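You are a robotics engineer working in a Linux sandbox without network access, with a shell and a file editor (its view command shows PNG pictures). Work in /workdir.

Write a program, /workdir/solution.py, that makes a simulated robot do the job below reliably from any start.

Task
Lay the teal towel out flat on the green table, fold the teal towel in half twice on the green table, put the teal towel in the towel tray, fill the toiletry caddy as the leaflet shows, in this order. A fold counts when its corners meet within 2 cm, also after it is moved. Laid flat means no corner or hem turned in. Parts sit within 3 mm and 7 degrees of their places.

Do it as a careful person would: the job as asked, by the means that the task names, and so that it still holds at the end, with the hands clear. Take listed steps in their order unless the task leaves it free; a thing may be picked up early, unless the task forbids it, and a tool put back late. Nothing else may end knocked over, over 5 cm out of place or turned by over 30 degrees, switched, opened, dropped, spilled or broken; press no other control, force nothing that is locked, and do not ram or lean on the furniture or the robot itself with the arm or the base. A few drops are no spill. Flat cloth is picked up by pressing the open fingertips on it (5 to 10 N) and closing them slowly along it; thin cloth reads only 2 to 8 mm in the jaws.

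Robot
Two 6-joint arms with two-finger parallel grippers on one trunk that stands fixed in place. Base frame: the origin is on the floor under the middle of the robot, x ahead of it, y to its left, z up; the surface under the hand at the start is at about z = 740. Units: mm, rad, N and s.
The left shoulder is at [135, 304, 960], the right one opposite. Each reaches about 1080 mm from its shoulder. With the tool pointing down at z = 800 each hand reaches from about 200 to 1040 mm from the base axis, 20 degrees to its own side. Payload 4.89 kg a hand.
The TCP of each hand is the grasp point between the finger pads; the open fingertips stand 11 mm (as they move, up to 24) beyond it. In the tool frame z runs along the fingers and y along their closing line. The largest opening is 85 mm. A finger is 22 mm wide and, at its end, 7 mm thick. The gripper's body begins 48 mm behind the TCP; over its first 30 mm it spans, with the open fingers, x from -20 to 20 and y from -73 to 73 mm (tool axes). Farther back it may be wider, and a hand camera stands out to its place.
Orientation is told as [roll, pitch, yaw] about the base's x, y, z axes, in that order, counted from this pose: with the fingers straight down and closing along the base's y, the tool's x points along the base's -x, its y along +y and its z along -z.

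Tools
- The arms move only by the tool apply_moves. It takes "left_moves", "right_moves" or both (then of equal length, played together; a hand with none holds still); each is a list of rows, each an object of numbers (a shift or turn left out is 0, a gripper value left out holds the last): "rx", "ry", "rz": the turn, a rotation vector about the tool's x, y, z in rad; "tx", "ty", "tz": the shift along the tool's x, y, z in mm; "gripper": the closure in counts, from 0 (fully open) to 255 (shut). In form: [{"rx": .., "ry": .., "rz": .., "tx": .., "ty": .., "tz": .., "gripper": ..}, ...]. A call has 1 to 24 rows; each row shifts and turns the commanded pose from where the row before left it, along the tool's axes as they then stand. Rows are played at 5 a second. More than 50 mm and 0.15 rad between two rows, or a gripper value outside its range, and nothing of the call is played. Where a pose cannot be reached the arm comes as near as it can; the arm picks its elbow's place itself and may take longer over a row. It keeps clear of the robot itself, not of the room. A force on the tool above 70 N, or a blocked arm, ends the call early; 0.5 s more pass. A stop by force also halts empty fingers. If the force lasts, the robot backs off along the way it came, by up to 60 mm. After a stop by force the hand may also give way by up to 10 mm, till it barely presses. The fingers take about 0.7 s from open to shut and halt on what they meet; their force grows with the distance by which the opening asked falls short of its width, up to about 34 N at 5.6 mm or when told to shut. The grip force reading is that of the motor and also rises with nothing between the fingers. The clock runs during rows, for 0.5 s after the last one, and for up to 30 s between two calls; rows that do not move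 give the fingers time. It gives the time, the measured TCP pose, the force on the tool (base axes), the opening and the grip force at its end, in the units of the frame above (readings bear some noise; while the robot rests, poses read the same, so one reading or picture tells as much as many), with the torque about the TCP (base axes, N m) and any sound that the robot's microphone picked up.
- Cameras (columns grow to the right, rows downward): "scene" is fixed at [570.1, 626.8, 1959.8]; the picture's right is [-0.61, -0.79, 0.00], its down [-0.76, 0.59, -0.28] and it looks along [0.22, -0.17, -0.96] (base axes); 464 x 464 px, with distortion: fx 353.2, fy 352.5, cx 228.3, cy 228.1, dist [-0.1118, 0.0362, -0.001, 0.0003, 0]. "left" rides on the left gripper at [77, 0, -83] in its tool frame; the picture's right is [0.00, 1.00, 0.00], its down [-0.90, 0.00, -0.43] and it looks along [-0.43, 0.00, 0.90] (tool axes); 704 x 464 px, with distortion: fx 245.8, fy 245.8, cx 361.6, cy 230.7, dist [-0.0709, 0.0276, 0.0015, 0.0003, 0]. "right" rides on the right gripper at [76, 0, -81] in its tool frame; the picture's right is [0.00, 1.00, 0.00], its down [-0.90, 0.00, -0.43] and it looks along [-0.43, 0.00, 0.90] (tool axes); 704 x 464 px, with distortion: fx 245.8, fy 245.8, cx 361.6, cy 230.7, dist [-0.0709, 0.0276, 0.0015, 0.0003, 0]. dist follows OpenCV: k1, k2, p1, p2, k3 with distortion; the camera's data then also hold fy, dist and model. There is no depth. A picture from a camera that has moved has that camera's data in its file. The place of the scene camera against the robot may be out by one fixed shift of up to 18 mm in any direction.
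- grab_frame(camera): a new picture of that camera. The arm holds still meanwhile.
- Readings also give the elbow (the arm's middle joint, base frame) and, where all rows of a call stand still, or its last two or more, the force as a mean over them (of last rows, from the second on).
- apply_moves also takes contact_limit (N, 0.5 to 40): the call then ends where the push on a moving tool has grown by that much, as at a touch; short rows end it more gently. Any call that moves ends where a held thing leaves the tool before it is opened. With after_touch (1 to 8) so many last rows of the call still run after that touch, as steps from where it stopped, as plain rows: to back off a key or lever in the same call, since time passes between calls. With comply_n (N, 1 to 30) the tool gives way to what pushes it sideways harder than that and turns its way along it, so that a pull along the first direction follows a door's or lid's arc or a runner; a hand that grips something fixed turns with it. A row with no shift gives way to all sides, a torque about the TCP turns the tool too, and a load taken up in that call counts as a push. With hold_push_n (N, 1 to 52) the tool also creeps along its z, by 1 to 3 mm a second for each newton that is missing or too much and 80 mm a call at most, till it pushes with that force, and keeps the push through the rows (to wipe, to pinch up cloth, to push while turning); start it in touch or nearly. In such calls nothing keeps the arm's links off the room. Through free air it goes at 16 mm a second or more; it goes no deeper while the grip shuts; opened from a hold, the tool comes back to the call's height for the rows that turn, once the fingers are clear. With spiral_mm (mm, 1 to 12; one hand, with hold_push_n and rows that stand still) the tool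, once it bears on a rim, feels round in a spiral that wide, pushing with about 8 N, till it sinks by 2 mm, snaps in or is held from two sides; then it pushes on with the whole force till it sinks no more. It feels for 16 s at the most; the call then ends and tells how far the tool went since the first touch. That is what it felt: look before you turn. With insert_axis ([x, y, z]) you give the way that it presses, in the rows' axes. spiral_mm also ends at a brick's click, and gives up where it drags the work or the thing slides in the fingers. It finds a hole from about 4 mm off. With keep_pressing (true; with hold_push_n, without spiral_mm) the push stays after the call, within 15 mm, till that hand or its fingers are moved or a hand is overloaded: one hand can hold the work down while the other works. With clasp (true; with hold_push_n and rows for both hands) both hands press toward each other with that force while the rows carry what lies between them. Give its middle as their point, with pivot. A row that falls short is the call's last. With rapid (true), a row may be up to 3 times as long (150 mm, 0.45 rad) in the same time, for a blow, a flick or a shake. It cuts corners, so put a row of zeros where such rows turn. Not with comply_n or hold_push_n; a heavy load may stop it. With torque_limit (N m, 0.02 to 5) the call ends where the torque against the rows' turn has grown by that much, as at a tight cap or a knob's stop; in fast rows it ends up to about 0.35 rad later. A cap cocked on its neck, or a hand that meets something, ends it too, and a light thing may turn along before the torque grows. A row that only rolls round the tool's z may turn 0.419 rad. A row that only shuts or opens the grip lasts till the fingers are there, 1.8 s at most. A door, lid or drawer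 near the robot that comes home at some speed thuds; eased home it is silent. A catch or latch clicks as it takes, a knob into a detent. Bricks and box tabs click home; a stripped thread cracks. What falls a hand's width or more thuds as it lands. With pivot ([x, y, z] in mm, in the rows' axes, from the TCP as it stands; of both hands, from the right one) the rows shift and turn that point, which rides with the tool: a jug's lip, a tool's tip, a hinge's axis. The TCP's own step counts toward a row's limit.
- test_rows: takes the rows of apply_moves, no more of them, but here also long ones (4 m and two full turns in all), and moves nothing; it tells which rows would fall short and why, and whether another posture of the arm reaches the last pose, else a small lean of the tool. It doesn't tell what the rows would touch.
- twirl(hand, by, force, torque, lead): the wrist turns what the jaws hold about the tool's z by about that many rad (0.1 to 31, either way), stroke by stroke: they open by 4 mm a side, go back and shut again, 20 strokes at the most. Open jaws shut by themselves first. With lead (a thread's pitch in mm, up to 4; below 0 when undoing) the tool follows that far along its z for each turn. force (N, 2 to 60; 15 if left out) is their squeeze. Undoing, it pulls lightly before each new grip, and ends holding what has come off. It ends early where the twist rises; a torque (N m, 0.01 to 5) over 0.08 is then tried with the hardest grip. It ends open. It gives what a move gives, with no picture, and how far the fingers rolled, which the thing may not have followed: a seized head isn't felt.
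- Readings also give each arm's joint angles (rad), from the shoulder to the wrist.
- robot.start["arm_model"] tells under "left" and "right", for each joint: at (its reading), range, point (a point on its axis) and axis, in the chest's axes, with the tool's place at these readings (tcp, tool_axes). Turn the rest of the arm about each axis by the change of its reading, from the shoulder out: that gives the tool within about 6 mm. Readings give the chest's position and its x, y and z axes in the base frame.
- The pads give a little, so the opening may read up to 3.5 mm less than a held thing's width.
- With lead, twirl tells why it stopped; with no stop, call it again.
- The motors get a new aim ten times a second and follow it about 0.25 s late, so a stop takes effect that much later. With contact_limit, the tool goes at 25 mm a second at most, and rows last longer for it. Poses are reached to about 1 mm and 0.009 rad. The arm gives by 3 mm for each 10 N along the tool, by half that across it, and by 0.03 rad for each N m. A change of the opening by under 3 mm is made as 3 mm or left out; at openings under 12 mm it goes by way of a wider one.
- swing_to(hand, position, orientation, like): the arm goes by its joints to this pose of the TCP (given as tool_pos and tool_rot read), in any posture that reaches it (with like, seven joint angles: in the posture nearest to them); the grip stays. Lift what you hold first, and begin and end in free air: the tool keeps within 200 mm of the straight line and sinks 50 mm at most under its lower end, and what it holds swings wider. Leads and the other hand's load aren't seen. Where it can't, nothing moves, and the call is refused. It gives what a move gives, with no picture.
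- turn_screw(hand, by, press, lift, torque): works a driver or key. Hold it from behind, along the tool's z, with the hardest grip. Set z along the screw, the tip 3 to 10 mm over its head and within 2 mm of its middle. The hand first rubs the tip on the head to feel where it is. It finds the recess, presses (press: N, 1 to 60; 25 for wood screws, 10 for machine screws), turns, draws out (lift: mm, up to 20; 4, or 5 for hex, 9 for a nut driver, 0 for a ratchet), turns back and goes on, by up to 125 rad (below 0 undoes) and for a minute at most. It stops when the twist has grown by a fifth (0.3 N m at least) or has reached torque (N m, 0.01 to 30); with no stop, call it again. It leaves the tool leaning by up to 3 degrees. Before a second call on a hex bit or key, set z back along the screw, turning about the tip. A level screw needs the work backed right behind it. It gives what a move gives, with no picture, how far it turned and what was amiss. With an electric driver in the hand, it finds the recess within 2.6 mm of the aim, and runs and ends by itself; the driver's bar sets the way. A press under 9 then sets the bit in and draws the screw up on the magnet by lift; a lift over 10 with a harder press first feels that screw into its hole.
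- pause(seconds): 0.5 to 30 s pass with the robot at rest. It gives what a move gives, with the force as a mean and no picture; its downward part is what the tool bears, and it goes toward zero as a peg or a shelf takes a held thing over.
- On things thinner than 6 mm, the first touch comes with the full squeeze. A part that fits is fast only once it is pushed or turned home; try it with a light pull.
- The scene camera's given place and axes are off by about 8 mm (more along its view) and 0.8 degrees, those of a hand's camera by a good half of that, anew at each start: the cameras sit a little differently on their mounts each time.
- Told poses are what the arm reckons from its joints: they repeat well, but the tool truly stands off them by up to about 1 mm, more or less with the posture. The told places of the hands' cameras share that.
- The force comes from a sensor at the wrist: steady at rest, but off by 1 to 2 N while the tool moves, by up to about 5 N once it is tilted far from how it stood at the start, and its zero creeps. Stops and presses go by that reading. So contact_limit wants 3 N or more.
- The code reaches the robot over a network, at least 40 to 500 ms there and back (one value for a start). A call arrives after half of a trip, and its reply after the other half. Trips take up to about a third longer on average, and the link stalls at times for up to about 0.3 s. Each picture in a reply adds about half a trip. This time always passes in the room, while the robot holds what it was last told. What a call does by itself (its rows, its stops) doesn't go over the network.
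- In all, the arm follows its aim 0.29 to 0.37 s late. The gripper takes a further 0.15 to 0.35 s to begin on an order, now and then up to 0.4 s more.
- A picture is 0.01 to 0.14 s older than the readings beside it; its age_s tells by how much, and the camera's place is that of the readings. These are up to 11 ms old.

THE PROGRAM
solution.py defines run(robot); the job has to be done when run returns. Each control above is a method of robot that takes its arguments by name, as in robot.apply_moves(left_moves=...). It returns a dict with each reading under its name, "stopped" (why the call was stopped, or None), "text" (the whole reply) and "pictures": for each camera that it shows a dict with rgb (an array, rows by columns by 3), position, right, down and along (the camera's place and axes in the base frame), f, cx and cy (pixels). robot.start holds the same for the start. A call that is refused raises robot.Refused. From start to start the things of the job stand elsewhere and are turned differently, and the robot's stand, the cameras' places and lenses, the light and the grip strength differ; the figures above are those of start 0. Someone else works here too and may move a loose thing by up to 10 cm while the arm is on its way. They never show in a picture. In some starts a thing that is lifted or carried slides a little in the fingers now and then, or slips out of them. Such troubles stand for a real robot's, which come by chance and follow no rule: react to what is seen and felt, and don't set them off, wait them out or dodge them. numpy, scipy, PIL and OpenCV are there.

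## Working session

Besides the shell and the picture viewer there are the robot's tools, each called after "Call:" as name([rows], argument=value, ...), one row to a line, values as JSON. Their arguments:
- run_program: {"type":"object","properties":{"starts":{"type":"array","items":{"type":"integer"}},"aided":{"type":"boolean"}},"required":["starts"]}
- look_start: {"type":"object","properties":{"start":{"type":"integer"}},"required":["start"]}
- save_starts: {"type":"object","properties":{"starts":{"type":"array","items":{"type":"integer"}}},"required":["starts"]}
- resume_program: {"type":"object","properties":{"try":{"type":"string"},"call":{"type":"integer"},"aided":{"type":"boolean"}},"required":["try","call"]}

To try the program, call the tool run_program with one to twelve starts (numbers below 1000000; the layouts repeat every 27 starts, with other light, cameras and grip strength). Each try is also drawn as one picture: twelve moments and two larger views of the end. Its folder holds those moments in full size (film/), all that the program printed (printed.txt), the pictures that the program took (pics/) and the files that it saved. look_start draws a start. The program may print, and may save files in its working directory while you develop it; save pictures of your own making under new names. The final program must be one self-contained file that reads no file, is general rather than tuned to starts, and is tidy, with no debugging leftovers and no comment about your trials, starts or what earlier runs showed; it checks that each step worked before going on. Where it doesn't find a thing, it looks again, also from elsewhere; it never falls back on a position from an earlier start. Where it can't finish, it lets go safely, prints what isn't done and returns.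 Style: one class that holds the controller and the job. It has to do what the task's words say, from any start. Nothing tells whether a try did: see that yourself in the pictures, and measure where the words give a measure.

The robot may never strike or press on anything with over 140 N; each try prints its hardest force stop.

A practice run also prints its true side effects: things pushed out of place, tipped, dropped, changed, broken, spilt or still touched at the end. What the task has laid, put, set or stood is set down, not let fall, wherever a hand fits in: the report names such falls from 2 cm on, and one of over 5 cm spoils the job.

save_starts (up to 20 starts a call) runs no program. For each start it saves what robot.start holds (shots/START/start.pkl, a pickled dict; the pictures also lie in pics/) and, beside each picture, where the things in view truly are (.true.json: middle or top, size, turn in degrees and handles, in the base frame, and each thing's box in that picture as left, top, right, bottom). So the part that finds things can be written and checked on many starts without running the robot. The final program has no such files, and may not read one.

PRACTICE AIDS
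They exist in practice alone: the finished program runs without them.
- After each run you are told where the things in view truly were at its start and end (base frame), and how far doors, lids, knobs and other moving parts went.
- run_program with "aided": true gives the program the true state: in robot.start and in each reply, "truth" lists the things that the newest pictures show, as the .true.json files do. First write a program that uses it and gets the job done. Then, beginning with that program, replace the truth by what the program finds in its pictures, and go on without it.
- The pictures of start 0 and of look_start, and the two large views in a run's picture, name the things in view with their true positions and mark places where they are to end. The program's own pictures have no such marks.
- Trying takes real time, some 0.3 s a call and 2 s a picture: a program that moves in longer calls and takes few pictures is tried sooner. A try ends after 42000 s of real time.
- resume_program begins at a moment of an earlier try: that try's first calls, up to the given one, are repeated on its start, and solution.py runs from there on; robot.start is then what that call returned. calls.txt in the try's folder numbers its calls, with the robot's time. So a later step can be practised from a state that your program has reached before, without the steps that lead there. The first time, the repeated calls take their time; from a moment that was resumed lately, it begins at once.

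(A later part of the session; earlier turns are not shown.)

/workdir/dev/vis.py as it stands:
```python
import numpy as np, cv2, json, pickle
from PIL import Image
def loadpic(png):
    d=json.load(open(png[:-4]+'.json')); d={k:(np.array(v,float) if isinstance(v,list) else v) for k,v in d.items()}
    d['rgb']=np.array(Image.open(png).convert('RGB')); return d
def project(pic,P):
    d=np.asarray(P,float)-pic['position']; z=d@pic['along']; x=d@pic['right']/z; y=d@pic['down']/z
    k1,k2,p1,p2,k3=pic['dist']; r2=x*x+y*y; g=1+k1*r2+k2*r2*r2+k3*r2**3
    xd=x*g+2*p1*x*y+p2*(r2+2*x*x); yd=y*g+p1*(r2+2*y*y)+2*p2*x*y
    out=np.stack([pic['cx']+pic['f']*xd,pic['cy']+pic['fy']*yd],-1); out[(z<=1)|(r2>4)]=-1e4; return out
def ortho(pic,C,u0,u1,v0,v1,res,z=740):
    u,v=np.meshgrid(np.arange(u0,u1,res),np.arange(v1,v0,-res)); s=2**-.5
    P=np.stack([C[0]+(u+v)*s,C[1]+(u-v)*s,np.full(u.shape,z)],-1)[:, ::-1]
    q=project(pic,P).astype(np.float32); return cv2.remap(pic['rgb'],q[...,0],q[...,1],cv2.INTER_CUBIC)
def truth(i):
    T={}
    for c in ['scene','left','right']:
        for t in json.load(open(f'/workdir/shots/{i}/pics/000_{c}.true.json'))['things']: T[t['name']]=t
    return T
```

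```bash
cd /workdir; cat src/40_caddy.py src/90_run.py
```

```text
    # ------------------------------------------------------------ finding toiletries

    def find_part(self, views, part, centre, half, in_caddy=False):
        """A loose part's top as x, y, z, yaw and whether it lies on its side; None if it is not in the views."""
        pitch = 2.0 if half > 60 else 1.0
        cells = grid(centre, half, pitch)
        free = (self.on_table(cells)[..., 1] > 0) & (self.on_table(cells)[..., 1] < 520)
        for other in self.seated:
            free &= norm(cells - self.place_of(other)) > other.top[0] / 2 + 8
        over_caddy = outside(turned(cells - self.caddy[:2], -self.caddy[3]), CADDY_SIZE) < 0
        bases = [(self.table_z + BOARD_HEIGHT, ~over_caddy), (self.table_z, ~over_caddy)]
        bases += [(self.caddy[2], over_caddy), (self.caddy[2] - POCKET_DEPTH, over_caddy)] * in_caddy
        shapes = [(part.height, part.top, False)] + [(BOTTLE_WIDTH / 2, (BOTTLE_BODY, BOTTLE_WIDTH), True)] * (part in BOTTLES)
        best = .15, None
        for (base, region), (height, size, lying) in itertools.product(bases, shapes):
            score, yaws = match(self.part_area(views, part, raised(cells, base + height), lying), size, pitch)
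            score *= free & region
            for _ in range(2):
                cell = np.unravel_index(score.argmax(), score.shape)
                if score[cell] < best[0]:
                    break
                guess = np.r_[cells[cell], base + height, yaws[cell]]
                fitted, agreement = fit_outline(views, flat_model(*outline(size)), guess, (4, 4, .15, .1), (pitch + .7, 1.5, 1),
                                                far_side=not lying)
                merit = score[cell] * agreement / (1 + ((fitted[2] - guess[2]) / 4) ** 2)
                if agreement > .4 and merit > best[0]:
                    best = merit, (np.r_[fitted[:2], guess[2], fitted[3]], lying)
                score[norm(cells - cells[cell]) < 25] = 0
        return best[1]

    @staticmethod
    def part_area(views, part, points, lying):
        """How much a level grid of points looks like the top of a part."""
        pitch = points[0, 1, 0] - points[0, 0, 0]
        if part in BOTTLES and not lying:
            shoulder = cv2.GaussianBlur(share(views, [part.colour], points - 20 * UP), (0, 0), 10 / pitch)
            return share(views, ['white'], points) * np.minimum(5 * shoulder, 1)
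        area = share(views, [part.colour], points)
        if lying or part.colour == 'terracotta':
            area = cv2.morphologyEx(area, cv2.MORPH_CLOSE, cv2.getStructuringElement(cv2.MORPH_ELLIPSE, (int(36 / pitch) | 1,) * 2))
        return area

    def place_of(self, part):
        return self.caddy[:2] + turned(part.place, self.caddy[3])

    def survey(self, attempt=0):
        """Look over the board from three sides and note where the loose parts are; later attempts look wider."""
        self.rise()
        views = [self.look_at(self.world(self.board + np.multiply(offset, 1 + attempt / 2)), 320, turn)
                 for offset, turn in (((0, -50), -1.2), ((0, 0), .3), ((-60, 20), 1.9), ((110, 0), 1.0))[:3 + (attempt > 0)]]
        self.track_caddy(views)
        self.last_seen = {}
        for part in PARTS:
            found = part not in self.seated and self.find_part(views, part, self.world(self.board)[:2], 330 + 50 * attempt, attempt > 1)
            if found:
                self.last_seen[part] = found

    def rise(self, height=150):
        climb = self.table_z + height - self.pose('left')[0][2]
        if climb > 0:
            self.shift(['left'], climb * UP, rest=0)

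    def circle(self, xy, count, height=150):
        """Pictures with the upright, open hand over one point, at evenly spread turns of the wrist."""
        self.rise(height)
        position = raised(xy, self.table_z + height)
        first = math.copysign(PI - PI / count, posture('left', *self.pose('left'))[2])
        views = []
        for turn in np.linspace(first, -first, count):
            self.go(position, attitude(posture('left', position, TOOL_DOWN)[1] + turn), opening=85, rest=2)
            views.append(self.look())
        return views

    def inspect(self, part):
        """Find a part and look at it from all round; gives its pose, whether it lies, and the views."""
        for attempt in range(5):
            if part not in self.last_seen:
                self.survey(attempt)
            if part not in self.last_seen:
                continue
            pose, _ = self.last_seen.pop(part)
            views = self.circle(pose[:2], 4 if part in BOTTLES else 3)
            found = self.find_part(views, part, pose[:2], 50, attempt > 1)
            if found:
                self.last_seen[part] = found
                if norm(found[0][:2] - pose[:2]) < 15:
                    return (*found, views)
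        raise RuntimeError(f'the {part.name} was not found')

    @staticmethod
    def label_facing(part, pose, views):
        """The bearing of the pale label on a standing bottle."""
        around = np.radians(np.arange(360))
        heights = pose[2] - part.height + np.r_[24:42:2, 12:18:2, 48:54:2]
        surface = raised(np.tile(pose[:2] + BOTTLE_WIDTH / 2 * unit(around), (len(heights), 1, 1)), heights[:, None])
        pale, weights = [], []
        for view in views:
            tint = sample(view, view['tint'], surface)[..., :2]
            pale.append(norm(tint[:9].mean(0) - tint[9:].mean(0)))
            weights.append(np.maximum(np.cos(around - bearing(view['position'] - pose[:3])) - .45, 1e-3) ** 2 * np.isfinite(pale[-1]))
        pale = (np.nan_to_num(pale) * weights).sum(0) / (np.sum(weights, 0) + 1e-9)
        beyond = np.abs(wrap(around[:, None] - around)) - LABEL_HALF_ANGLE
        return around[(-np.sign(beyond) * (np.exp(-(beyond / .15) ** 2) + .1) @ pale).argmax()]

    # ------------------------------------------------------------ handling toiletries

    def gap_to_others(self, part, points, height):
        """The least gap between points and the things other than a part that reach over a height."""
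        gaps = [outside(turned(points - at[:2], -at[3]), (90, 30) if lying else other.foot or other.top).min()
                for other, (at, lying) in self.last_seen.items() if other is not part and at[2] + 15 * lying > height]
        gaps += [norm(points - self.place_of(other)).min() - other.top[0] / 2 for other in self.seated]
        if self.caddy[2] > height:
            gaps.append(outside(turned(points - self.caddy[:2], -self.caddy[3]), CADDY_SIZE).min())
        return min(gaps + [200])

    def free_place(self, part):
        """A clear place on the near part of the table, to stand a part on."""
        places = [(u, v) for u in range(-140, 0, 20) for v in (100, 150)]
        return self.world(max(places, key=lambda place: min(
            self.room(np.array(place)), self.gap_to_others(part, self.world([place])[:, :2], 0), 100) - place[1] / 10))[:2]

    def choose_yaws(self, part, pose, facing):
        """The room for the fingers, the tool's yaw for taking a part, and its yaw against the caddy for setting it down."""
        fingers = np.array([(x, y * (part.top[0] / 2 + 15)) for x in (-11, 0, 11) for y in (-1, 1)])
        plans = []
        for pick in (pose[3] + np.array([PI / 2, -PI / 2]) if len(part.top) == 2 else np.arange(0, 2 * PI, PI / 12)):
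            room = min(self.gap_to_others(part, pose[:2] + turned(fingers, pick), pose[2] - part.hold - 3), 12)
            if facing is None:
                puts = [PI / 2, -PI / 2] + [PI / 2 - .3, PI / 2 + .3] * (len(part.top) == 1)
            else:
                puts = [pick - facing - PI / 2]
            for put in puts:
                if self.can_turn_to(pose[:2], pick) and self.can_turn_to(self.place_of(part), self.caddy[3] + put):
                    plans.append((room - abs(wrap(put - PI / 2)) - .2 * abs(wrap(self.caddy[3] + put - pick)), room, pick, put))
        return max(plans)[1:]

    def settle(self, point, axes, drop):
        """Bring the point that lies a drop below the TCP to a place, as nearly as the arm can."""
        for _ in range(3):
            self.go(point - drop * axes[:, 2], axes, step=20, rest=2)
            position, now = self.pose('left')
            if norm((point - position - drop * now[:, 2])[:2]) < .35:
                break

    def take(self, part, pose, yaw):
        """Grip a standing part by its top; False if it has moved meanwhile or is not held."""
        axes, width = attitude(yaw), part.top[0]
        self.go(raised(pose[:2], self.pose('left')[0][2]), axes, opening=width + 14, rest=0)
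        self.settle(pose[:3] + 14 * UP, axes, fingertip(width))
        again, agreement = fit_outline([self.look()], flat_model(*outline(part.top)), pose, (4, 4, .1, .1), (2, 1.2), far_side=True)
        if agreement < .35 or norm(again[:2] - pose[:2]) > 2.5:
            return False
        if not self.shift(['left'], -(14 + part.hold) * UP, step=5, contact_limit=6):
            return False
        self.set_fingers(['left'], width - 5)
        return self.holds(width)

    def holds(self, width):
        return width - 4 < self.opening('left') < width + 3 and self.reading['left_gripper_force'] > 5

    def release(self, width):
        self.set_fingers(['left'], min(width + 9, 85))
        self.shift(['left'], -22 * self.pose('left')[1][:, 2], step=8, rest=0)

    def seat(self, part, axes, drop, offset):
        """Lower a held part into its place; True if it went all the way.

        Feeling round shakes the caddy, so it is kept for a part that a straight push does not bring in.
        """
        floor = self.caddy[2] - POCKET_DEPTH + part.seat

        def short():
            return self.pose('left')[0][2] - drop - floor > 3

        self.settle(raised(self.place_of(part), floor + 16) - offset * axes[:, 0], axes, drop)
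        self.shift(['left'], -18 * UP, step=2, contact_limit=4)
        for search in ({}, {'spiral_mm': 3}):
            if short() and self.holds(part.top[0]):
                self.play({'left': [{}] * 5}, hold_push_n=8, **search)
        return not short()

    def nudge(self, part, pose):
        """Slide a low part to where the fingers have more room beside it, without pushing it off the board."""
        rim = pose[:2] + turned(outline(part.top)[0], pose[3])
        on_board = pose[2] > self.table_z + part.height + BOARD_HEIGHT / 2

        def merit(offset):
            gaps = [self.gap_to_others(part, rim + way * offset, 0) for way in (.3, .6, 1)]
            overhang = on_board * max(self.room(self.on_table(rim + offset)).max(), 0)
            return 3 * min(*gaps, 0) + min(gaps[-1], 25) + self.choose_yaws(part, pose + np.r_[offset, 0, 0], None)[0] - 3 * overhang

        offset = max((length * unit(way) for length in (25, 40) for way in np.arange(0, 2 * PI, PI / 12)), key=merit)
        self.slide(self.on_table(pose), self.on_table(pose[:2] + offset) - self.on_table(pose), 8)
        self.last_seen[part] = pose + np.r_[offset, 0, 0], False

    def put_in(self, part, attempt):
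        """One try at moving a part to its place in the caddy; what does not go in is stood on the table."""
        pose, lying, views = self.inspect(part)
        if lying:
            return self.stand_up(part, pose, views)
        room, pick, put = self.choose_yaws(part, pose, self.label_facing(part, pose, views) if part in BOTTLES else None)
        if part.height < 25 and (room < 1.5 and attempt % 3 < 2 or attempt == 4):
            return self.nudge(part, pose)
        width = part.top[0]
        del self.last_seen[part]
        if not self.take(part, pose, pick):
            return self.release(width + 7)
        position = self.pose('left')[0]
        drop, offset = position[2] - pose[2] + part.height, (pose[:3] - position) @ attitude(pick)[:, 0]
        height = self.table_z + 106 + drop
        self.go(raised(pose[:2], height), attitude(pick), step=25, rest=0)
        for aside in ((0, 0), (0, -30)):
            if not self.holds(width):
                break
            self.go(raised(self.place_of(part) + turned(aside, self.caddy[3]), height), attitude(self.caddy[3] + put), step=30, rest=2)
            if self.track_caddy([self.look(load=part)]) and self.holds(width):
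                self.go(raised(self.place_of(part), height), attitude(self.caddy[3] + put), rest=0)
                if self.seat(part, attitude(self.caddy[3] + put), drop, offset):
                    self.seated.add(part)
                    return self.release(width)
                self.rise(height - self.table_z)
        if self.holds(width):
            place = self.free_place(part)
            self.set_down(place, self.pose('left')[1], drop * UP)
            self.last_seen[part] = np.r_[place, self.table_z + part.height, pose[3]], False
        self.release(width + 7)

    def set_down(self, xy, axes, over_foot):
        """Stand the held part on the table; over_foot leads from its foot to the TCP."""
        position = raised(xy, self.table_z) + over_foot
        self.move({'left': (position + 110 * UP, axes)}, {'left': (position + 14 * UP, axes)}, step=25)
        self.shift(['left'], -20 * UP, step=2, contact_limit=3.5)

    def stand_up(self, part, pose, views):
        """Take a lying bottle across its body and stand it on the table, the hand level and beyond the table's edge."""
        del self.last_seen[part]
        ends = [grid(pose[:2] + side * (BOTTLE_BODY / 2 + 8) * unit(pose[3]), 5, 1) for side in (1, -1)]
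        cap = pose[3] + PI * np.argmax([share(views, ['white'], raised(end, pose[2] + 5)).mean() for end in ends])
        cap += next(aside for aside in (0, .1, -.1, .2, -.2, .3, -.3) if self.can_turn_to(pose[:2], cap + aside + PI))
        axes = attitude(cap + PI, -.15 * unit(cap))
        middle = pose[:3] + raised(8 * unit(cap), 0)
        self.go(middle - 110 * axes[:, 2], axes, opening=56, rest=0)
        self.go(middle - 50 * axes[:, 2], axes)
        if self.go(middle - 14 * axes[:, 2], axes, step=5, contact_limit=6):
            self.set_fingers(['left'], BOTTLE_WIDTH - 5)
            self.rise(170)
        if not self.holds(BOTTLE_WIDTH):
            return self.release(47)
        place, toward = self.free_place(part), self.heading - PI / 2
        self.go(raised(place, self.table_z + 170), attitude(toward + PI), step=30, rest=0)
        axes = attitude(toward + PI, (PI / 2 - .15) * unit(toward))
        self.set_down(place, axes, (BOTTLE_BODY / 2 + 8) * UP - 14 * axes[:, 2])
        self.release(47)
        self.move({'left': (raised(place - 60 * unit(toward), self.table_z + 130), axes)},
                  {'left': (raised(place, self.table_z + 170), attitude(toward + PI))}, step=25, rest=0)
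        self.last_seen[part] = np.r_[place, self.table_z + part.height, 0], False

    # ------------------------------------------------------------ the caddy's part of the job

    def find_seated(self, part, views):
        """The x, y, z, yaw of a part's top if it is to be seen in its place, else None."""
        expected = np.r_[self.place_of(part), self.caddy[2] - POCKET_DEPTH + part.seat + part.height, self.caddy[3]]
        fitted, agreement = fit_outline(views, flat_model(*outline(part.top)), expected, (4, 4, 1, .1), (2, 1.2), far_side=True)
        if agreement < .3 or norm(fitted[:2] - expected[:2]) > 4 or abs(fitted[2] - expected[2]) > 5:
            return None
        return np.r_[fitted[:2], expected[2], fitted[3]]

    def face_label(self, part):
        """Look at a seated bottle's label and turn the bottle till it faces the caddy's front."""
        for _ in range(4):
            views = self.circle(self.place_of(part), 4)
            self.track_caddy(views)
            pose = self.find_seated(part, views)
            askew = 0 if pose is None else wrap(self.caddy[3] - PI / 2 - self.label_facing(part, pose, views))
            if abs(askew) < .06:
                return
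            askew = np.clip(askew, -.8, .8)
            yaw = self.caddy[3] + PI / 2
            yaw += PI * (not all(self.can_turn_to(pose[:2], yaw + turn) for turn in np.linspace(-askew, askew, 5) / 2))
            if self.take(part, pose, yaw - askew / 2):
                self.go(self.pose('left')[0] + 2 * UP, attitude(yaw + askew / 2), rest=2)
                self.shift(['left'], -2 * UP)
            self.release(part.top[0])

    def misplaced(self):
        """The parts that are not to be seen in their places; the pot is judged by its lid, the dish by its soap."""
        views = self.circle(self.caddy[:2], 4, 190)
        self.track_caddy(views)
        return {part for part in self.seated if self.find_seated(part, views) is None
                and not any(other.place == part.place and other.seat > part.seat for other in self.seated)}

    def do_caddy(self):
        """Put the parts in, in the leaflet's order, till all are seen in their places."""
        self.park('right')
        self.survey()
        for _ in range(3):
            for part in (part for part in PARTS if part not in self.seated):
                for attempt in range(8):
                    if part not in self.seated:
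                        self.put_in(part, attempt)
                if part not in self.seated:
                    raise RuntimeError(f'the {part.name} did not go into its place')
                if part in BOTTLES:
                    self.face_label(part)
            self.seated -= self.misplaced()
            if len(self.seated) == len(PARTS):
                return
        raise RuntimeError('not all toiletries are in their places')

    # ------------------------------------------------------------ the whole job

    def get_bearings(self):
        self.board = self.table_patch(self.find_table(), -1)
        self.calibrate('right')
        self.park('right')
        self.calibrate('left')
        self.find_edge()
        self.survey()

    def clear_away(self):
        """Set down what the hands still hold and take them back."""
        if self.heading is not None and any(map(self.has_cloth, HANDS)):
            self.put_down()
        elif self.reading['left_gripper_force'] > 5 and self.opening('left') < 62:
            self.shift(['left'], (self.table_z - self.pose('left')[0][2]) * UP, step=5, contact_limit=4)
            self.release(self.opening('left'))
        for hand in HANDS:
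            self.park(hand)

    def work(self):
        steps = [('finding the table and the caddy', self.get_bearings),
                 ('laying out, folding and putting away the towel', self.do_towel),
                 ('filling the caddy', self.do_caddy)]
        try:
            while steps:
                steps[0][1]()
                steps.pop(0)
        except (RuntimeError, ValueError, self.robot.Refused) as failure:
            print(f'Stopped: {failure}. Not done:', '; '.join(name for name, _ in steps))
        self.clear_away()


def run(robot):
    Housekeeper(robot).work()
```

```bash
cd /workdir; cp -r src src_049; cat dev/build.sh; cat dev/r7.py; cat dev/tail1.py; cat dev/tail2.py; cat dev/mock.py | head -120
```

```text
#!/bin/bash
cd /workdir; cat src/[0-8]*.py dev/tail1.py dev/tail2.py dev/$1.py > solution.py; python3 -m py_compile solution.py; python3 -m pyflakes solution.py 2>/dev/null
def run(robot):
    k=DevT(Spy(robot)); k.limit=1300; k.setup()
    try:
        k.do_towel(); print('RESULT towel done t%d'%k.robot.time)
        k.do_caddy()
    except RuntimeError as e: print('FAILED',e)
    k.clear_away()


# ======================= dev harness
import builtins
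def print(*a):
    with open('log.txt','a') as f: builtins.print(*a,file=f)
    if str(a[0]).startswith(('RESULT','FAILED','Trying')): builtins.print(*a)
np.set_printoptions(precision=1,suppress=True,linewidth=200)
NAMES=dict(zip([p.name for p in PARTS],['shampoo bottle','conditioner bottle','shower gel bottle','body lotion bottle','lip balm tin','cotton bud pot','soap dish','pot lid','lavender soap']))
class Spy:
    def __init__(s,r): s.r=r; s.start=r.start; s.truth={t['name']:t for t in r.start.get('truth') or []}; s.Refused=r.Refused; s.n=0; s.pics=0; s.was={}; s.watch=True; s.hard=''; s.time=0
    def __getattr__(s,name):
        def call(**kw):
            r=getattr(s.r,name)(**kw); s.n+=1; s.time=r.get('time',s.time)
            for t in r.get('truth') or []:
                s.truth[t['name']]=t
                if s.watch and t['name']!='teal towel' and ('centre' in t or 'top' in t):
                    t=dict(t,centre=t.get('centre',t.get('top')))
                    o=s.was.setdefault(t['name'],t)
                    if norm(np.subtract(t['centre'],o['centre']))>3: print('RESULT MOVED #%d'%s.n,t['name'],np.subtract(t['centre'],o['centre']).round().tolist()); s.was[t['name']]=t
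            if 'left_tool_pos' in r:
                extra=[l for l in r['text'].split('chest axes')[-1].split('\n')[1:] if l and 'changed by as much' not in l and 'stops so far' not in l]
                extra+=[l for l in r['text'].split('\n') if 'out of reach' in l]
                hard=[l for l in extra if 'hardest press' in l]; extra=[l for l in extra if 'hardest press' not in l]
                if hard and hard[0]!=s.hard: s.hard=hard[0]; print('RESULT #%d'%s.n,hard[0])
                if extra or (r['stopped'] and not kw.get('contact_limit')): print('    #%d'%s.n,str(r['stopped'])[:70],'|',' | '.join(extra)[:260])
            return r
        return call
_fit=fit_outline; LASTFIT=[None]
def fit_outline(*a,**k):
    r=_fit(*a,**k); LASTFIT[0]=r; return r
class Dev(Housekeeper):
    def T(s,n): return s.robot.truth.get(NAMES.get(n,n))
    def say(s,*a): print('#%d t%d'%(s.robot.n,s.robot.time),*a)
    def inspect(s,part):
        r=super().inspect(part); t=s.T(part.name)
        s.say('inspect',part.name,r[0],'lying' if r[1] else '', (np.r_[r[0][:2]-t['centre'][:2],r[0][2]-t['foot_top_z'][1]],t['yaw'],t['tilt']) if t else ''); return r
    def take(s,part,pose,yaw):
        r=super().take(part,pose,yaw); s.say(' take',r,'check',LASTFIT[0][0][:2]-pose[:2],'%.2f'%LASTFIT[0][1],'at',s.pose('left')[0]-pose[:3],'open',s.opening('left'),s.reading['left_gripper_force']); return r
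    def settle(s,point,axes,drop):
        n=s.robot.n; super().settle(point,axes,drop); p,R=s.pose('left'); s.say('  settle',s.robot.n-n,point-p-drop*R[:,2])
    def track_caddy(s,views):
        old=s.caddy.copy(); r=super().track_caddy(views); s.say('  caddy',r,'%.2f'%LASTFIT[0][1],(s.caddy-old)*[1,1,1,57.3]); return r
    def seat(s,part,axes,drop,offset):
        r=super().seat(part,axes,drop,offset); p,R=s.pose('left')
        s.say(' seat',r,'foot over caddy top %.1f'%(p[2]-drop-s.caddy[2]),'xy',(p+drop*R[:,2])[:2]-s.place_of(part),'F',s.reading['left_force'],'open',s.opening('left')); return r
    def report(s):
        c=s.T('toiletry caddy')
        if not c: return
        a=math.radians(c['yaw']); print('caddy',c['centre'],c['yaw'],c['tilt'])
        for p in PARTS:
            t=s.T(p.name); print('  %-15s'%p.name,turned(np.subtract(t['centre'][:2],c['centre'][:2]),-a)-p.place,t['foot_top_z'],'yaw',wrap(t['yaw']-c['yaw'],360),'tilt',t['tilt'])
def fmt(a): return '('+','.join('%d'%round(x) for x in np.ravel(a))+')'
class DevT(Dev):
    def tw(s,tag):
        t=s.T('teal towel')
        if not t: return s.say(tag)
        K=np.array(t['own_corners']); Q=np.c_[s.on_table(K),K[:,2]-740]
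        s.say(tag,' '.join(fmt(q) for q in Q),'open',t['lies_open'],'top',int(t['top_z']-740))
        return Q
    def see_towel(s,*a,**k):
        if s.robot.time>s.limit and a[2]==1: raise RuntimeError('time')
        r=super().see_towel(*a,**k); s.save(); s.tw('SEE'); print('      area %.3f'%(r.area/295/410),'box',fmt(np.sort(cv2.minAreaRect(r.line.astype(np.float32))[1])),'room %d'%s.room(r.line).min(),' '.join(fmt(c.point)+'f%.0f'%c.flaw for c in r.corners)); return r
    def corner_near(s,views,point,*a):
        try: r=super().corner_near(views,point,*a)
        finally: s.tw('NEAR '+fmt(point))
        print('      found',r[0].point,'f%.0f'%r[0].flaw); return r
    def pinch(s,poses,*a,**k):
        try: super().pinch(poses,*a,**k)
        finally: s.say('pinch',*[h[0]+fmt(s.tip(h))+' o%.1f'%s.opening(h) for h in poses],'|',*['x%d l%.2f'%(wrap(math.degrees(s.heading-bearing(p[1][:,0])),360),norm(p[1][:2,2])) for p in poses.values()])
    def carry(s,*st,**k):
        try: super().carry(*st,**k)
        finally:
            e={h:s.pose(h)[0]-st[-1][h][0] for h in st[-1]}
            s.tw(' carry '+' '.join(h[0]+fmt(s.tip(h))+(' OFF'+fmt(e[h]) if norm(e[h])>6 else '')+(' F%d'%norm(s.reading[h+'_force']) if norm(s.reading[h+'_force'])>6 else '') for h in st[0])+' |')
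    def find_tail(s,*a):
        r=super().find_tail(*a); K=np.array(s.T('teal towel')['own_corners']); K=K[K[:,2].argmin()]
        s.tw('tailseen '+('None' if r is None else fmt(np.r_[s.on_table(r),r[2]-740])+' err'+fmt(np.r_[s.on_table(r)-s.on_table(K),r[2]-K[2]]))+' |'); return r
    def take_tail(s,*a):
        super().take_tail(*a); K=np.array(s.T('teal towel')['own_corners']); d=lambda h:np.sort(norm(np.c_[s.on_table(K),K[:,2]-740]-s.tip(h)))
        s.say('tail r%s o%.1f'%(fmt(s.tip('right')),s.opening('right')),'R to corners',fmt(d('right')),'L',fmt(d('left')))
    def take_stack(s,*a):
        super().take_stack(*a); s.gap('lifted D%d'%a[1],2)
    def do_caddy(s):
        s.robot.watch=False; super().do_caddy()
    def calibrate(s,h):
        super().calibrate(h); s.say('cal',h,s.caddy*[1,1,1,57.3],s.mount[h]*[1,1,1,57.3,57.3,57.3],'%.2f'%LASTFIT[0][1])
    def save(s):
        import pickle,zlib
        open('state.bin','wb').write(zlib.compress(pickle.dumps({k:({PARTS.index(p):x for p,x in v.items()} if k=='last_seen' else v) for k,v in s.__dict__.items() if k in('mount','tints','table_z','origin','heading','board','caddy','last_seen')})))
    def load(s,blob):
        import pickle,zlib,base64
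        s.__dict__.update(pickle.loads(zlib.decompress(base64.b64decode(blob)))); s.last_seen={PARTS[i]:x for i,x in s.last_seen.items()}
    def slide(s,*a):
        s.tw(' preslide'); super().slide(*a); s.tw(' slid')
    def lower_edge(s,*a):
        r=super().lower_edge(*a); s.say('  lower',r*[1,1,57.3]); return r
    def take_side(s,*a):
        r=super().take_side(*a); s.tw(' side inset %.0f l%s o%.1f'%(0,fmt(s.tip('left')),s.opening('left'))); return r
    def label_facing(s,part,pose,views):
        r=super().label_facing(part,pose,views); t=s.T(part.name); s.say('  label err',t and '%.0f'%wrap(math.degrees(r)+90-t['yaw'],360)); return r
    def misplaced(s):
        r=super().misplaced(); print('RESULT misplaced',[p.name for p in r],'t%d'%s.robot.time); s.report(); return r
    def let_go(s,*a):
        super().let_go(*a); s.tw(' letgo')
    def flat_spot(s):
        r=super().flat_spot(); s.say('  flatspot',r*[1,1,57.3]); return r
    def fold_spot(s):
        r=super().fold_spot(); s.say('  foldspot',r*[1,1,57.3]); return r
    def find_tray(s):
        r=super().find_tray(); t=s.T('towel tray inside'); s.say('tray',r if r is None else r*[1,1,57.3],t and (s.on_table(np.array(t['top'])),wrap(math.degrees(s.heading)-t['yaw'],180))); return r
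    def gap(s,tag,pairs):
        Q=s.tw(tag)
        if Q is None: return
        if pairs==1:
            m=min(([(0,1),(3,2)],[(0,3),(1,2)]),key=lambda m:sum(norm(Q[i,:2]-Q[j,:2]) for i,j in m))
            out=sorted((Q[i,0],(Q[i]-Q[j])[:2]*np.sign(Q[i,2]-Q[j,2])) for i,j in m)
            print('RESULT',tag,'top-bottom',[o[1].round() .tolist() for o in out])
        else:
            Q=Q[Q[:,2].argsort()]; print('RESULT',tag,'max %.0f'%max(norm(a[:2]-b[:2]) for a in Q for b in Q),' '.join(fmt(q-Q[0]) for q in Q[1:]))
    def drape(s,*a):
        h=super().drape(*a); s.say('  drape',{n:np.round(c.cell_contents,1).tolist() for n,c in zip(h.__code__.co_freevars,h.__closure__) if n in('lead','width','roll')}); return h
    def is_flat(s,shape):
        r=super().is_flat(shape)
        if r: print('RESULT flat t%d'%s.robot.time)
        return r
    forced=0; late=False; limit=1e9
    def is_folded(s,shape,folds,slack):
        r=super().is_folded(shape,folds,slack); s.gap('fold%d%s %s box%s t%d'%(folds,'T'*int(slack>15),r,fmt(np.sort(cv2.minAreaRect(shape.line.astype(np.float32))[1])),s.robot.time),folds)
        if folds==2 and slack>15 and s.collect and s.last!=s.nput:
            s.last=s.nput; s.rec=[]; C=s.rectangle(shape)[0].point
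            for i,w in enumerate((-.3,.25,.8,1.35,1.9)): s.look_from(np.r_[C-90*unit(w),80],np.r_[C,15],i==0)
            s.rise(190); s.dump('tray',C)
        if folds==2 and s.collect and slack<15: return super().is_folded(shape,folds,20)
        if folds==2 and s.forced and (slack>15)==s.late:
            s.forced-=1; r=False
        return r
    collect=False; last=0; nput=0; rec=[]
    def put_in_tray(s,*a):
        s.nput+=1; return super().put_in_tray(*a)
    def look_from(s,*a):
        v=super().look_from(*a)
        if 'rgb' in v: s.rec.append({k:v[k] for k in('position','axes','dist','cx','cy','f','fy')}|{'told':v['told'][0]})
        return v
    def dump(s,kind,C):
        import pickle
        pickle.dump(dict(kind=kind,C=C,Q=s.tw(kind),views=s.rec,tint=s.tints['left'][1]),open('peek_%d.bin'%s.robot.n,'wb'))
    def loose_corners(s,shape):
        s.rec=[]; r=super().loose_corners(shape); s.dump('table',s.rectangle(shape)[2].point); return r
    def corner_gap(s,shape):
        r=super().corner_gap(shape); Q=s.tw('gap'); Q=Q[Q[:,2].argsort(),:2]; t=max(norm(p-p[:,None]).max() for p in (Q,Q+LAYER_CREEP))
        print('RESULT gap seen %.1f true %.0f'%(r,t)); return t-3 if s.collect else r
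    def tauten(s,*a):
        b=s.span(); r=super().tauten(*a); s.tw(' tauten %.0f -> %.0f'%(b,r)); return r
    def nudge(s,part,pose):
        print('RESULT nudge',part.name); super().nudge(part,pose); s.say(' nudged by',s.last_seen[part][0]-pose)
    def face_label(s,part):
        n=s.robot.n; s.say('face',part.name); super().face_label(part)
        t,c=s.T(part.name),s.T('toiletry caddy')
        print(('RESULT ' if s.robot.n-n>12 else '')+'faced',part.name,s.robot.n-n,'yaw',wrap(t['yaw']-c['yaw'],360))
    def setup(k):
        k.get_bearings()
        t=k.T('green table'); k.say('table',k.on_table(np.array(t['top'])),'%.2f'%math.degrees(k.heading),'z %.1f'%k.table_z)
        k.say('parts',len(k.last_seen))
import sys,os; sys.path.insert(0,'/workdir'); sys.path.insert(0,'/workdir/dev'); os.chdir('/tmp')
import solution as S
from solution import *
import builtins; print=builtins.print
from vis import truth
import inspect as I
class Mock:
    Refused=Exception
    def __init__(s):
        s.P={'left':[np.array([450.,510,1090]),TOOL_DOWN.copy(),85],'right':[np.array([440.,-420,1070]),attitude(1.5),85]}; s.t=0; s.start=s.read(); s.seen=set()
    def read(s):
        r={'stopped':None,'time':s.t,'text':''}
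        for h,(p,R,o) in s.P.items():
            r[h+'_tool_pos']=p.tolist(); r[h+'_tool_rot']=Rotation.from_matrix(R@TOOL_DOWN).as_euler('xyz').tolist(); r[h+'_opening']=o; r[h+'_force']=[0,0,0]; r[h+'_gripper_force']=20
        return r
    def apply_moves(s,**k):
        for h in HANDS:
            for row in k.get(h+'_moves',[]):
                p,R,o=s.P[h]; t=np.array([row.get(a,0) for a in('tx','ty','tz')]); r=np.array([row.get(a,0) for a in('rx','ry','rz')])
                assert norm(t)<=50*(3 if k.get('rapid') else 1) and norm(r)<=.15,(t,r)
                p=p+R@t; R=R@Rotation.from_rotvec(r).as_matrix()
                if k.get('contact_limit') and p[2]+24*R[2,2]<742 and abs(R[2,2])>.7: p=p+(0,0,742-p[2]-24*R[2,2])
                if 'gripper' in row: assert 0<=row['gripper']<=255; o=max(85-row['gripper']/3,8)
                s.P[h]=[p,R,o]; st,_,w=posture(h,p,R)
                if st>817 or abs(w)>2.97 or st<160:
                    f=[(x.function,x.lineno) for x in I.stack() if x.filename.endswith('solution.py') and x.function not in('call','play','move','carry','go','shift')][:2]
                    if (h,str(f)) not in s.seen: s.seen.add((h,str(f))); print('   reach',h,int(st),round(w,2),f,K.on_table(p).round(),int(p[2]-740))
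        s.t+=.2*max(len(v) for a,v in k.items() if a.endswith('moves'))+.8
        return s.read()
def rect(u,v,a,b): return trace(outside(MAP-(u+a/2,v+b/2),(a,b))<0)
for i in map(int,sys.argv[1:]):
    T=truth(i); K=k=getattr(S,'X',DevT)(Spy(Mock())); k.robot.truth=T; k.heading=PI/4; k.origin=np.array(T['green table']['top'][:2])-421*unit(-PI/4)
    def box(t,size): return outside(turned(k.world(MAP)[...,:2]-t.get('top',t.get('centre'))[:2],-math.radians(t['yaw'])),size)<0
    taken=box(T['towel tray inside'],(240,300))|box(T['toiletries board'],(220,345))|box(T['toiletry caddy'],(200,122))|(MAP[...,1]>550)
    k.clearance=MAP_PITCH*(ndimage.distance_transform_edt(~taken)-ndimage.distance_transform_edt(taken)); c=T['toiletry caddy']; k.caddy=np.r_[c['centre'][:2],769,math.radians(c['yaw'])]
    k.last_seen={p:(np.r_[T[n]['centre'][:2],T[n]['foot_top_z'][1],math.radians(T[n]['yaw'])],False) for p,n in zip(PARTS,NAMES.values())}
    k.look=lambda c='left':None
    fs=k.flat_spot(); fo=k.fold_spot(); print(i,'flat',fs*[1,1,57.3],'fold',fo*[1,1,57.3])
    k.look=lambda c='left',load=None:{'position':k.pose(c)[0]+k.pose(c)[1]@(77,0,-83),'tint':None}
    S.share=lambda v,c,p:(norm(p[...,:2]-p[0,len(p[0])//2,:2])<15).astype(float)
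    real_trace=S.trace
    def fake_trace(m):
        if I.stack()[1].function!='take_flap': return real_trace(m)
        return Shape(None,[Corner(k.tip('right')[:2]+(60,-265),unit(1.0),3)],1)
    S.trace=fake_trace
    for h in ('right','left'):
        c=T['toiletry caddy']; k.look_at(k.world((-330,270)),330,PI/2,hand=h)
        for turn,lean in ((2.5,0),(.5,0),(.5,.5),(-1.3,.5),(-1.7,0)): k.look_at(np.r_[c['centre'][:2],769],210,turn,lean,h)
        k.park(h)
    def near(views,point,within,layers=1):
        if within==30: s=rect(point[0],point[1]-203,295,203); return k.rectangle(s)[1],s
        s=rect(point[0]-200,point[1],200,100); return k.rectangle(s)[2],s
    k.corner_near=near
    t=T['towel tray inside']; k.find_tray=lambda:np.r_[k.overview(np.array((300,210)),380) and k.on_table(np.array(t['top'])),math.radians(wrap(45-t['yaw'],180))]
    def srect(sp,a,b): return trace(outside(turned(MAP-placed(sp,(a/2,b/2)),-sp[2]),(a,b))<0)
    k.overview(np.array((-20,230)))
    S.sample=lambda v,t,c:np.zeros(c.shape); S.lowest_tips=lambda m,p:[p[len(p)//2,len(p)//2]-(0,0,60)]
    k.open_out(rect(-80,125,200,150),0); k.withdraw(); k.overview(np.array((-20,230)))
    s=srect(fs,295,410); e=k.free_end(s); k.spread(k.take_end(*e)); k.withdraw(); k.overview(np.array((-20,230)))
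    print('   lane',k.lane_edge(100),k.lane_edge(215),'room',k.room(s.line).min().round(),k.room(srect(fo,295,205).line).min().round()); assert k.is_flat(s); k.is_folded(s,2,6+10*np.True_); k.is_folded(s,1,6)
    b=k.fold_across(e); k.withdraw(); k.overview(b,330)
    b=k.fold_along(srect(fo,295,205)); k.withdraw(); k.overview(b,260)
    k.corner_gap(rect(b[0]-102,b[1]-74,205,147))
    k.overview(k.put_in_tray(rect(b[0]-102,b[1]-74,205,147)),300)
    k.collect=True; tr=k.find_tray(); k.is_folded(rect(tr[0]-97,tr[1]-120,147,205),2,16)
    k.pinch({'left':outward('left',k.world((0,200)))}); k.go(*outward('left',k.world((-80,200),640))); k.put_down()
    c=T['toiletry caddy']; k.caddy=np.r_[c['centre'][:2],769,math.radians(c['yaw'])]; k.holds=lambda w:True
    k.park('right'); k.circle(k.world((-480,150))[:2],4)
    for a in np.arange(0,6.28,.8):
        k.last_seen[PARTS[0]]=0; k.stand_up(PARTS[0],np.r_[k.world((-485,45),15),a],[])
    print('   time',int(k.robot.time)); S.trace=real_trace
```

```bash
cd /workdir; cat dev/f1.py; cat dev/f1b.py; cat dev/bal.py
```

```text
import re,sys,glob,numpy as np
np.set_printoptions(precision=1,suppress=True,linewidth=200)
def pts(s): return [np.array(list(map(float,m.split(',')))) for m in re.findall(r'\((-?\d+,-?\d+,-?\d+)\)',s)]
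rows=[]
for r in sys.argv[1:]:
  for d in sorted(glob.glob(f'/workdir/runs/{r}_*')):
    L=open(d+'/log.txt').read().split('\n')
    for i,l in enumerate(L):
        if 'foldspot' not in l: continue
        blk=L[i:i+22]; g=lambda k:[x for x in blk if k in x]
        if not g('RESULT fold1') or g('Trying') and blk.index(g('Trying')[0])<blk.index(g('RESULT fold1')[0]): continue
        pin=g(' pinch ')[0]; tips=pts(pin)[:2]; o=list(map(float,re.findall(r' o([\d.]+)',pin))); lean=list(map(float,re.findall(r' l([\d.]+)',pin)))
        pre=pts(g('NEAR')[0]); near=lambda P,p:min(P,key=lambda q:np.linalg.norm(q-p))
        c=[x for x in blk[:blk.index(g('letgo')[0])] if ' carry ' in x]; cc=lambda x:(pts(re.sub(r'OFF\S+','',x.split('|')[0])),pts(x.split('|')[1]))
        (t1,q1),(t2,q2)=cc(c[0]),cc(c[-1]); fin=pts(g('letgo')[0]); res=eval(g('RESULT fold1')[0].split('top-bottom')[1])
        row=[]
        for h in (0,1):
            j=min(range(4),key=lambda j:np.linalg.norm(q1[j]-t1[h]))
            row+=[lean[h]*100,o[h],*(pre[j]-tips[h])[:2],(q1[j]-t1[h])[0],*(q2[j]-t2[h]),*(fin[j]-t2[h])[:2],*res[h]]
        rows.append(row); print(d[-11:].replace('start','').strip('/'),' || '.join('l%2.0f o%.1f pre%4.0f%4.0f lift%4.0f end%4.0f%4.0f%3.0f fin%4.0f%4.0f res%3.0f%4.0f'%tuple(row[k:k+12]) for k in (0,12)))
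A=np.array(rows); print(A.mean(0)); print(A.std(0))
import re,sys,glob,numpy as np
np.set_printoptions(precision=1,suppress=True,linewidth=200)
def pts(s): return [np.array(list(map(float,m.split(',')))) for m in re.findall(r'\((-?\d+,-?\d+,-?\d+)\)',s)]
rows=[]
for r in sys.argv[1:]:
  for d in sorted(glob.glob(f'/workdir/runs/{r}_*')):
    L=open(d+'/log.txt').read().split('\n')
    for i,l in enumerate(L):
        if 'foldspot' not in l: continue
        blk=L[i:i+26]; g=lambda k:[x for x in blk if k in x]
        if not g('RESULT fold1') or g('Trying') and blk.index(g('Trying')[0])<blk.index(g('RESULT fold1')[0]): continue
        blk=blk[:blk.index(g('RESULT fold1')[0])+1]
        f=lambda x:np.array(list(map(float,x.split('[')[1].split(']')[0].split())))
        sp=f(l); lo=f(g(' lower ')[-1]); q=np.array(pts(g('NEAR')[-1])); b=sorted(np.argsort(q[:,2])[:2],key=lambda j:q[j,0])
        fin=np.array(pts(g('letgo')[0])); res=np.array(eval(g('RESULT fold1')[0].split('top-bottom')[1]))
        ang=lambda q:np.degrees(np.arctan2(*(q[b[1]]-q[b[0]])[1::-1]))
        lead=re.findall(r"'lead': (-?[\d.]+)",g('drape')[0])[0]
        row=[sp[2],float(lead),2*lo[2]-sp[2]-1.15,lo[2],ang(q),ang(fin),*(lo[:2]-q[b[1],:2]),*q[b,2],*(fin-q)[b[0],:2],*(fin-q)[b[1],:2],q[b[1],0]-sp[0]-295,q[b[1],1],res[:,0].mean(),res[0,1]-res[1,1],res[:,1].mean()]
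        rows.append(row); print('%-7s'%d.split('/')[-1].replace('start',''),'spot%4.1f lead%3.0f seen%4.1f used%4.1f true%4.1f end%4.1f | err%3.0f%3.0f z%3.0f%3.0f mvR%3.0f%3.0f mvL%3.0f%3.0f | at%4.0f%3.0f | lat%5.1f skew%3.0f v%3.0f'%tuple(row))
A=np.array(rows); print(A.mean(0)); print(A.std(0))
import re,sys,glob,numpy as np,itertools
np.set_printoptions(precision=1,suppress=True,linewidth=200)
def pts(s): return np.array([list(map(float,m.split(','))) for m in re.findall(r'\((-?\d+,-?\d+,-?\d+)\)',s)])
S=[]
for r in sys.argv[1:]:
  for d in sorted(glob.glob(f'/workdir/runs/{r}_*')):
    for l in open(d+'/log.txt'):
        if re.match(r'#\d+ t\d+ gap ',l):
            q=pts(l); q=q[np.lexsort((-q[:,1],q[:,2]))]; S.append(q[:,:2]-q[1,:2])
S=np.array(S); print(len(S),'rel L2 mean',S.mean(0).ravel(),'sd',S.std(0).ravel())
C=np.array([(0,-2),(-2,-2),(2,2),(4,4)])
gap=lambda P:np.linalg.norm(P[:,:,None]-P[:,None],axis=-1).max((1,2))
R=[]
for su,sv,d in itertools.product(range(-7,3),range(-7,3),range(-4,5)):
    P=S+np.array([(0,-d),(0,0),(su,sv),(su,sv+.8*d)]); g=np.maximum(gap(P)-1,gap(P+C)); R.append(((1/(1+np.exp((g-17)/1.2))).mean(),su,sv,d,g.mean()))
for r in sorted(R)[::-1][:8]+[r for r in R if r[1:4]==(0,0,0)]: print('%.2f'%r[0],r[1:4],'%.1f'%r[4])
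```

```bash
cd /workdir; grep -n "lip balm" runs/049_start50/log.txt | head -20; awk '/inspect lip balm/{f=1} f' runs/049_start50/log.txt | head -60; cat /tmp/k.py; cat /tmp/rs.py; cat /tmp/le.py
```

```text
347:#772 t1740 inspect lip balm tin [390.7 243.9 762.7  -0. ]  (array([ -1.3,  -2.1, -14.3]), 146.0, 27)
351:#791 t1772 inspect lip balm tin [390.7 243.6 762.7  -0. ]  (array([ -1.3,  -2.4, -14.3]), 146.0, 27)
355:#809 t1803 inspect lip balm tin [390.7 243.6 762.7  -0. ]  (array([ -1.3,  -2.4, -14.3]), 146.0, 27)
359:#828 t1835 inspect lip balm tin [390.7 243.6 762.7  -0. ]  (array([ -1.3,  -2.4, -14.3]), 146.0, 27)
363:#848 t1869 inspect lip balm tin [390.7 243.5 762.7  -0. ]  (array([ -1.3,  -2.5, -14.3]), 146.0, 27)
364:RESULT nudge lip balm tin
368:#867 t1905 inspect lip balm tin [403.7 233.3 762.7   0. ]  (array([ -1.3,  -2.7, -16.3]), 145.0, 35)
372:#885 t1937 inspect lip balm tin [403.8 233.4 762.7   0. ]  (array([ -1.2,  -2.6, -16.3]), 145.0, 35)
376:#904 t1970 inspect lip balm tin [403.7 233.2 762.7   0. ]  (array([ -1.3,  -2.8, -16.3]), 145.0, 35)
379:FAILED the lip balm tin did not go into its place
#772 t1740 inspect lip balm tin [390.7 243.9 762.7  -0. ]  (array([ -1.3,  -2.1, -14.3]), 146.0, 27)
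#775 t1746   settle 2 [0.1 0.3 0.3]
#776 t1746  take False check [ 2.5 -1.2] 0.46 at [-0.1 -0.4 37. ] open 48.4 0.1
#785 t1760   caddy True 0.91 [ 0.1  0.2 -0.   0. ]
#791 t1772 inspect lip balm tin [390.7 243.6 762.7  -0. ]  (array([ -1.3,  -2.4, -14.3]), 146.0, 27)
#793 t1777   settle 1 [-0.2 -0.1  0. ]
#794 t1777  take False check [ 2.4 -1. ] 0.46 at [ 0.3  0.1 37.3] open 48.4 0.0
#803 t1790   caddy True 0.90 [ 0.1  0.1  0.  -0. ]
#809 t1803 inspect lip balm tin [390.7 243.6 762.7  -0. ]  (array([ -1.3,  -2.4, -14.3]), 146.0, 27)
#812 t1809   settle 2 [ 0.3 -0.   0.6]
#813 t1809  take False check [ 2.7 -1.1] 0.50 at [-0.3  0.1 36.7] open 48.4 0.2
#822 t1823   caddy True 0.90 [-0.1 -0.2 -0.   0. ]
#828 t1835 inspect lip balm tin [390.7 243.6 762.7  -0. ]  (array([ -1.3,  -2.4, -14.3]), 146.0, 27)
#832 t1843   settle 3 [-0.3 -0.2  0.6]
#833 t1843  take False check [ 2.4 -0.9] 0.54 at [ 0.4  0.2 36.7] open 48.4 0.1
#842 t1856   caddy True 0.91 [-0.  -0.1  0.  -0. ]
#848 t1869 inspect lip balm tin [390.7 243.5 762.7  -0. ]  (array([ -1.3,  -2.5, -14.3]), 146.0, 27)
RESULT nudge lip balm tin
#848 t1869  preslide (255,142,28) (242,140,24) (246,137,18) (254,136,11) open 0.27 top 36
#854 t1884  slid (255,142,28) (242,140,24) (246,137,18) (254,136,11) open 0.27 top 36
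#854 t1884  nudged by [25.  0.  0.  0.]
#867 t1905 inspect lip balm tin [403.7 233.3 762.7   0. ]  (array([ -1.3,  -2.7, -16.3]), 145.0, 35)
#869 t1912   settle 1 [ 0.1 -0.  -0.2]
#870 t1912  take False check [ 3.5 -2.1] 0.46 at [-0.2  0.  37.5] open 48.0 0.0
#879 t1925   caddy True 0.90 [-0.1  0.2 -0.   0. ]
#885 t1937 inspect lip balm tin [403.8 233.4 762.7   0. ]  (array([ -1.2,  -2.6, -16.3]), 145.0, 35)
#888 t1944   settle 2 [ 0.3 -0.1  0.1]
#889 t1944  take False check [ 3.7 -2.2] 0.50 at [-0.3  0.1 37.2] open 48.0 0.1
#898 t1957   caddy True 0.91 [ 0.1 -0.   0.  -0. ]
#904 t1970 inspect lip balm tin [403.7 233.2 762.7   0. ]  (array([ -1.3,  -2.8, -16.3]), 145.0, 35)
#908 t1977   settle 3 [-0.2 -0.2 -0.3]
#909 t1977  take False check [ 3.8 -1.8] 0.50 at [ 0.2  0.1 37.6] open 48.0 0.1
FAILED the lip balm tin did not go into its place
import glob,pickle,zlib
src=''.join(open(f).read() for f in sorted(glob.glob('/workdir/src/[0-8]*.py')))
exec(src)
np.set_printoptions(precision=2,suppress=True,linewidth=200)
class R0: start={}
def K(run):
    k=Housekeeper(R0); k.__dict__.update(pickle.loads(zlib.decompress(open(f'/workdir/runs/{run}/state.bin','rb').read()))); k.last_seen={PARTS[i]:x for i,x in k.last_seen.items()}; return k
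import json
def things(n):
    out={}
    for f in glob.glob(f'/workdir/shots/{n}/pics/*.true.json'):
        d=json.load(open(f))
        for t in (d if isinstance(d,list) else d.get('things',d)): out[t['name']]=t
    return out
def KS(n):
    T=things(n); k=Housekeeper(R0); t=T['green table']; k.heading=wrap(math.radians(t['yaw']),PI); k.origin=np.array(t['top'][:2])-unit(k.heading-PI/2)*420
    t=T['towel tray inside']; k.tray=np.r_[k.on_table(np.array(t['top'])),wrap(k.heading-math.radians(t['yaw']),PI)]; return k
exec(open('/tmp/le.py').read())
def picfile(d,n):
    calls=[x.split()[-1] for x in open(d+'/calls.txt') if x[0].isdigit()]; allp=sorted(glob.glob(d+'/pics/*.png'),key=lambda f:int(f.split('/')[-1].split('_')[0]))
    idx=sum(c=='grab_frame' for c in calls[:n]); return [f[:-3]+'json' for f in allp[:idx+len(allp)-sum(c=='grab_frame' for c in calls)]]
def resee(run,upto):
    d='/workdir/runs/'+run; k=K(run); k.withdraw=lambda:None
    for l in open(d+'/log.txt'):
        if ' SEE ' not in l: continue
        n=int(l.split()[0][1:]); fs=picfile(d,n)[-2:]
        k.overview=lambda *a:[view_of(k,f,opening=85) for f in fs]
        shape=k.see_towel((0,0),0,1)
        if n>=upto: return k,shape
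exec(open('/tmp/k.py').read())
import re,sys,os
def pts(s): return [np.array(list(map(float,m.split(',')))) for m in re.findall(r'\((-?\d+,-?\d+,-?\d+)\)',s)]
class RP:
    def __init__(s,f): s.f=f
    def grab_frame(s,camera):
        j=json.load(open(s.f)); j={a:(np.array(b) if isinstance(b,list) else b) for a,b in j.items()}; j['rgb']=cv2.imread(s.f[:-4]+'png')[...,::-1].copy(); return {'pictures':{camera:j}}
def view_of(k,f,hand='left',opening=5):
    k.robot=RP(f); j=json.load(open(f)); A=np.array([j['right'],j['down'],j['along']])
    M=np.array([[0,1,0],[-.903,0,-.43],[-.43,0,.903]]); R=Rotation.from_matrix(A.T@M)
    k.reading={hand+'_tool_rot':R.as_matrix()@TOOL_DOWN,hand+'_tool_pos':np.array(j['position'])-R.as_matrix()@(77,0,-83),hand+'_opening':opening}
    k.reading[hand+'_tool_rot']=Rotation.from_matrix(k.reading[hand+'_tool_rot']).as_euler('xyz')
    return k.look(hand)
def folds(runs):
  for r in runs:
    for d in sorted(glob.glob(f'/workdir/runs/{r}_*')):
        if not os.path.exists(d+'/state.bin'): continue
        L=open(d+'/log.txt').read().split('\n'); k=K(d.split('/')[-1])
        J={f:json.load(open(f)) for f in sorted(glob.glob(d+'/pics/*_left.json'))}
        for i,l in enumerate(L):
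            if 'foldspot' not in l: continue
            blk=L[i:i+26]; g=lambda key:[x for x in blk if key in x]
            if not g('RESULT fold1') or g('Trying') and blk.index(g('Trying')[0])<blk.index(g('RESULT fold1')[0]): continue
            blk=blk[:blk.index(g('RESULT fold1')[0])+1]
            fl=lambda x:np.array(list(map(float,x.split('[')[1].split(']')[0].split())))
            c=pts(g(' carry')[-2]); tip=c[1]
            want=k.world(tip[:2]+(76,0),tip[2]+107)
            n=int(g('NEAR')[-1].split()[0][1:]); calls=[x.split()[-1] for x in open(d+'/calls.txt') if x[0].isdigit()]
            cand=[f for f in J if norm(J[f]['position']-want)<25]
            allp=sorted(glob.glob(d+'/pics/*.png')); idx=sum(x=='grab_frame' for x in calls[:n])
            if not cand: continue
            f=min(cand,key=lambda f:abs(allp.index(f[:-4]+'png')-idx-2))
            q=np.array(pts(g('NEAR')[-1])); b=sorted(np.argsort(q[:,2])[:2],key=lambda j:q[j,0]); t=sorted(np.argsort(q[:,2])[2:],key=lambda j:q[j,0])
            e=np.array(pts(g(' carry')[-1]))
            yield dict(name=d.split('/')[-1].replace('start',''),k=k,f=f,spot=fl(l),used=fl(g(' lower ')[-1]),low=q[b],held=q[t],tips=np.array(c[:2]),endtips=e[:2],end=e[2:][t],fin=np.array(pts(g('letgo')[0]))[t],finlow=np.array(pts(g('letgo')[0]))[b],
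                lead=float(re.findall(r"'lead': (-?[\d.]+)",g('drape')[0])[0]))
```

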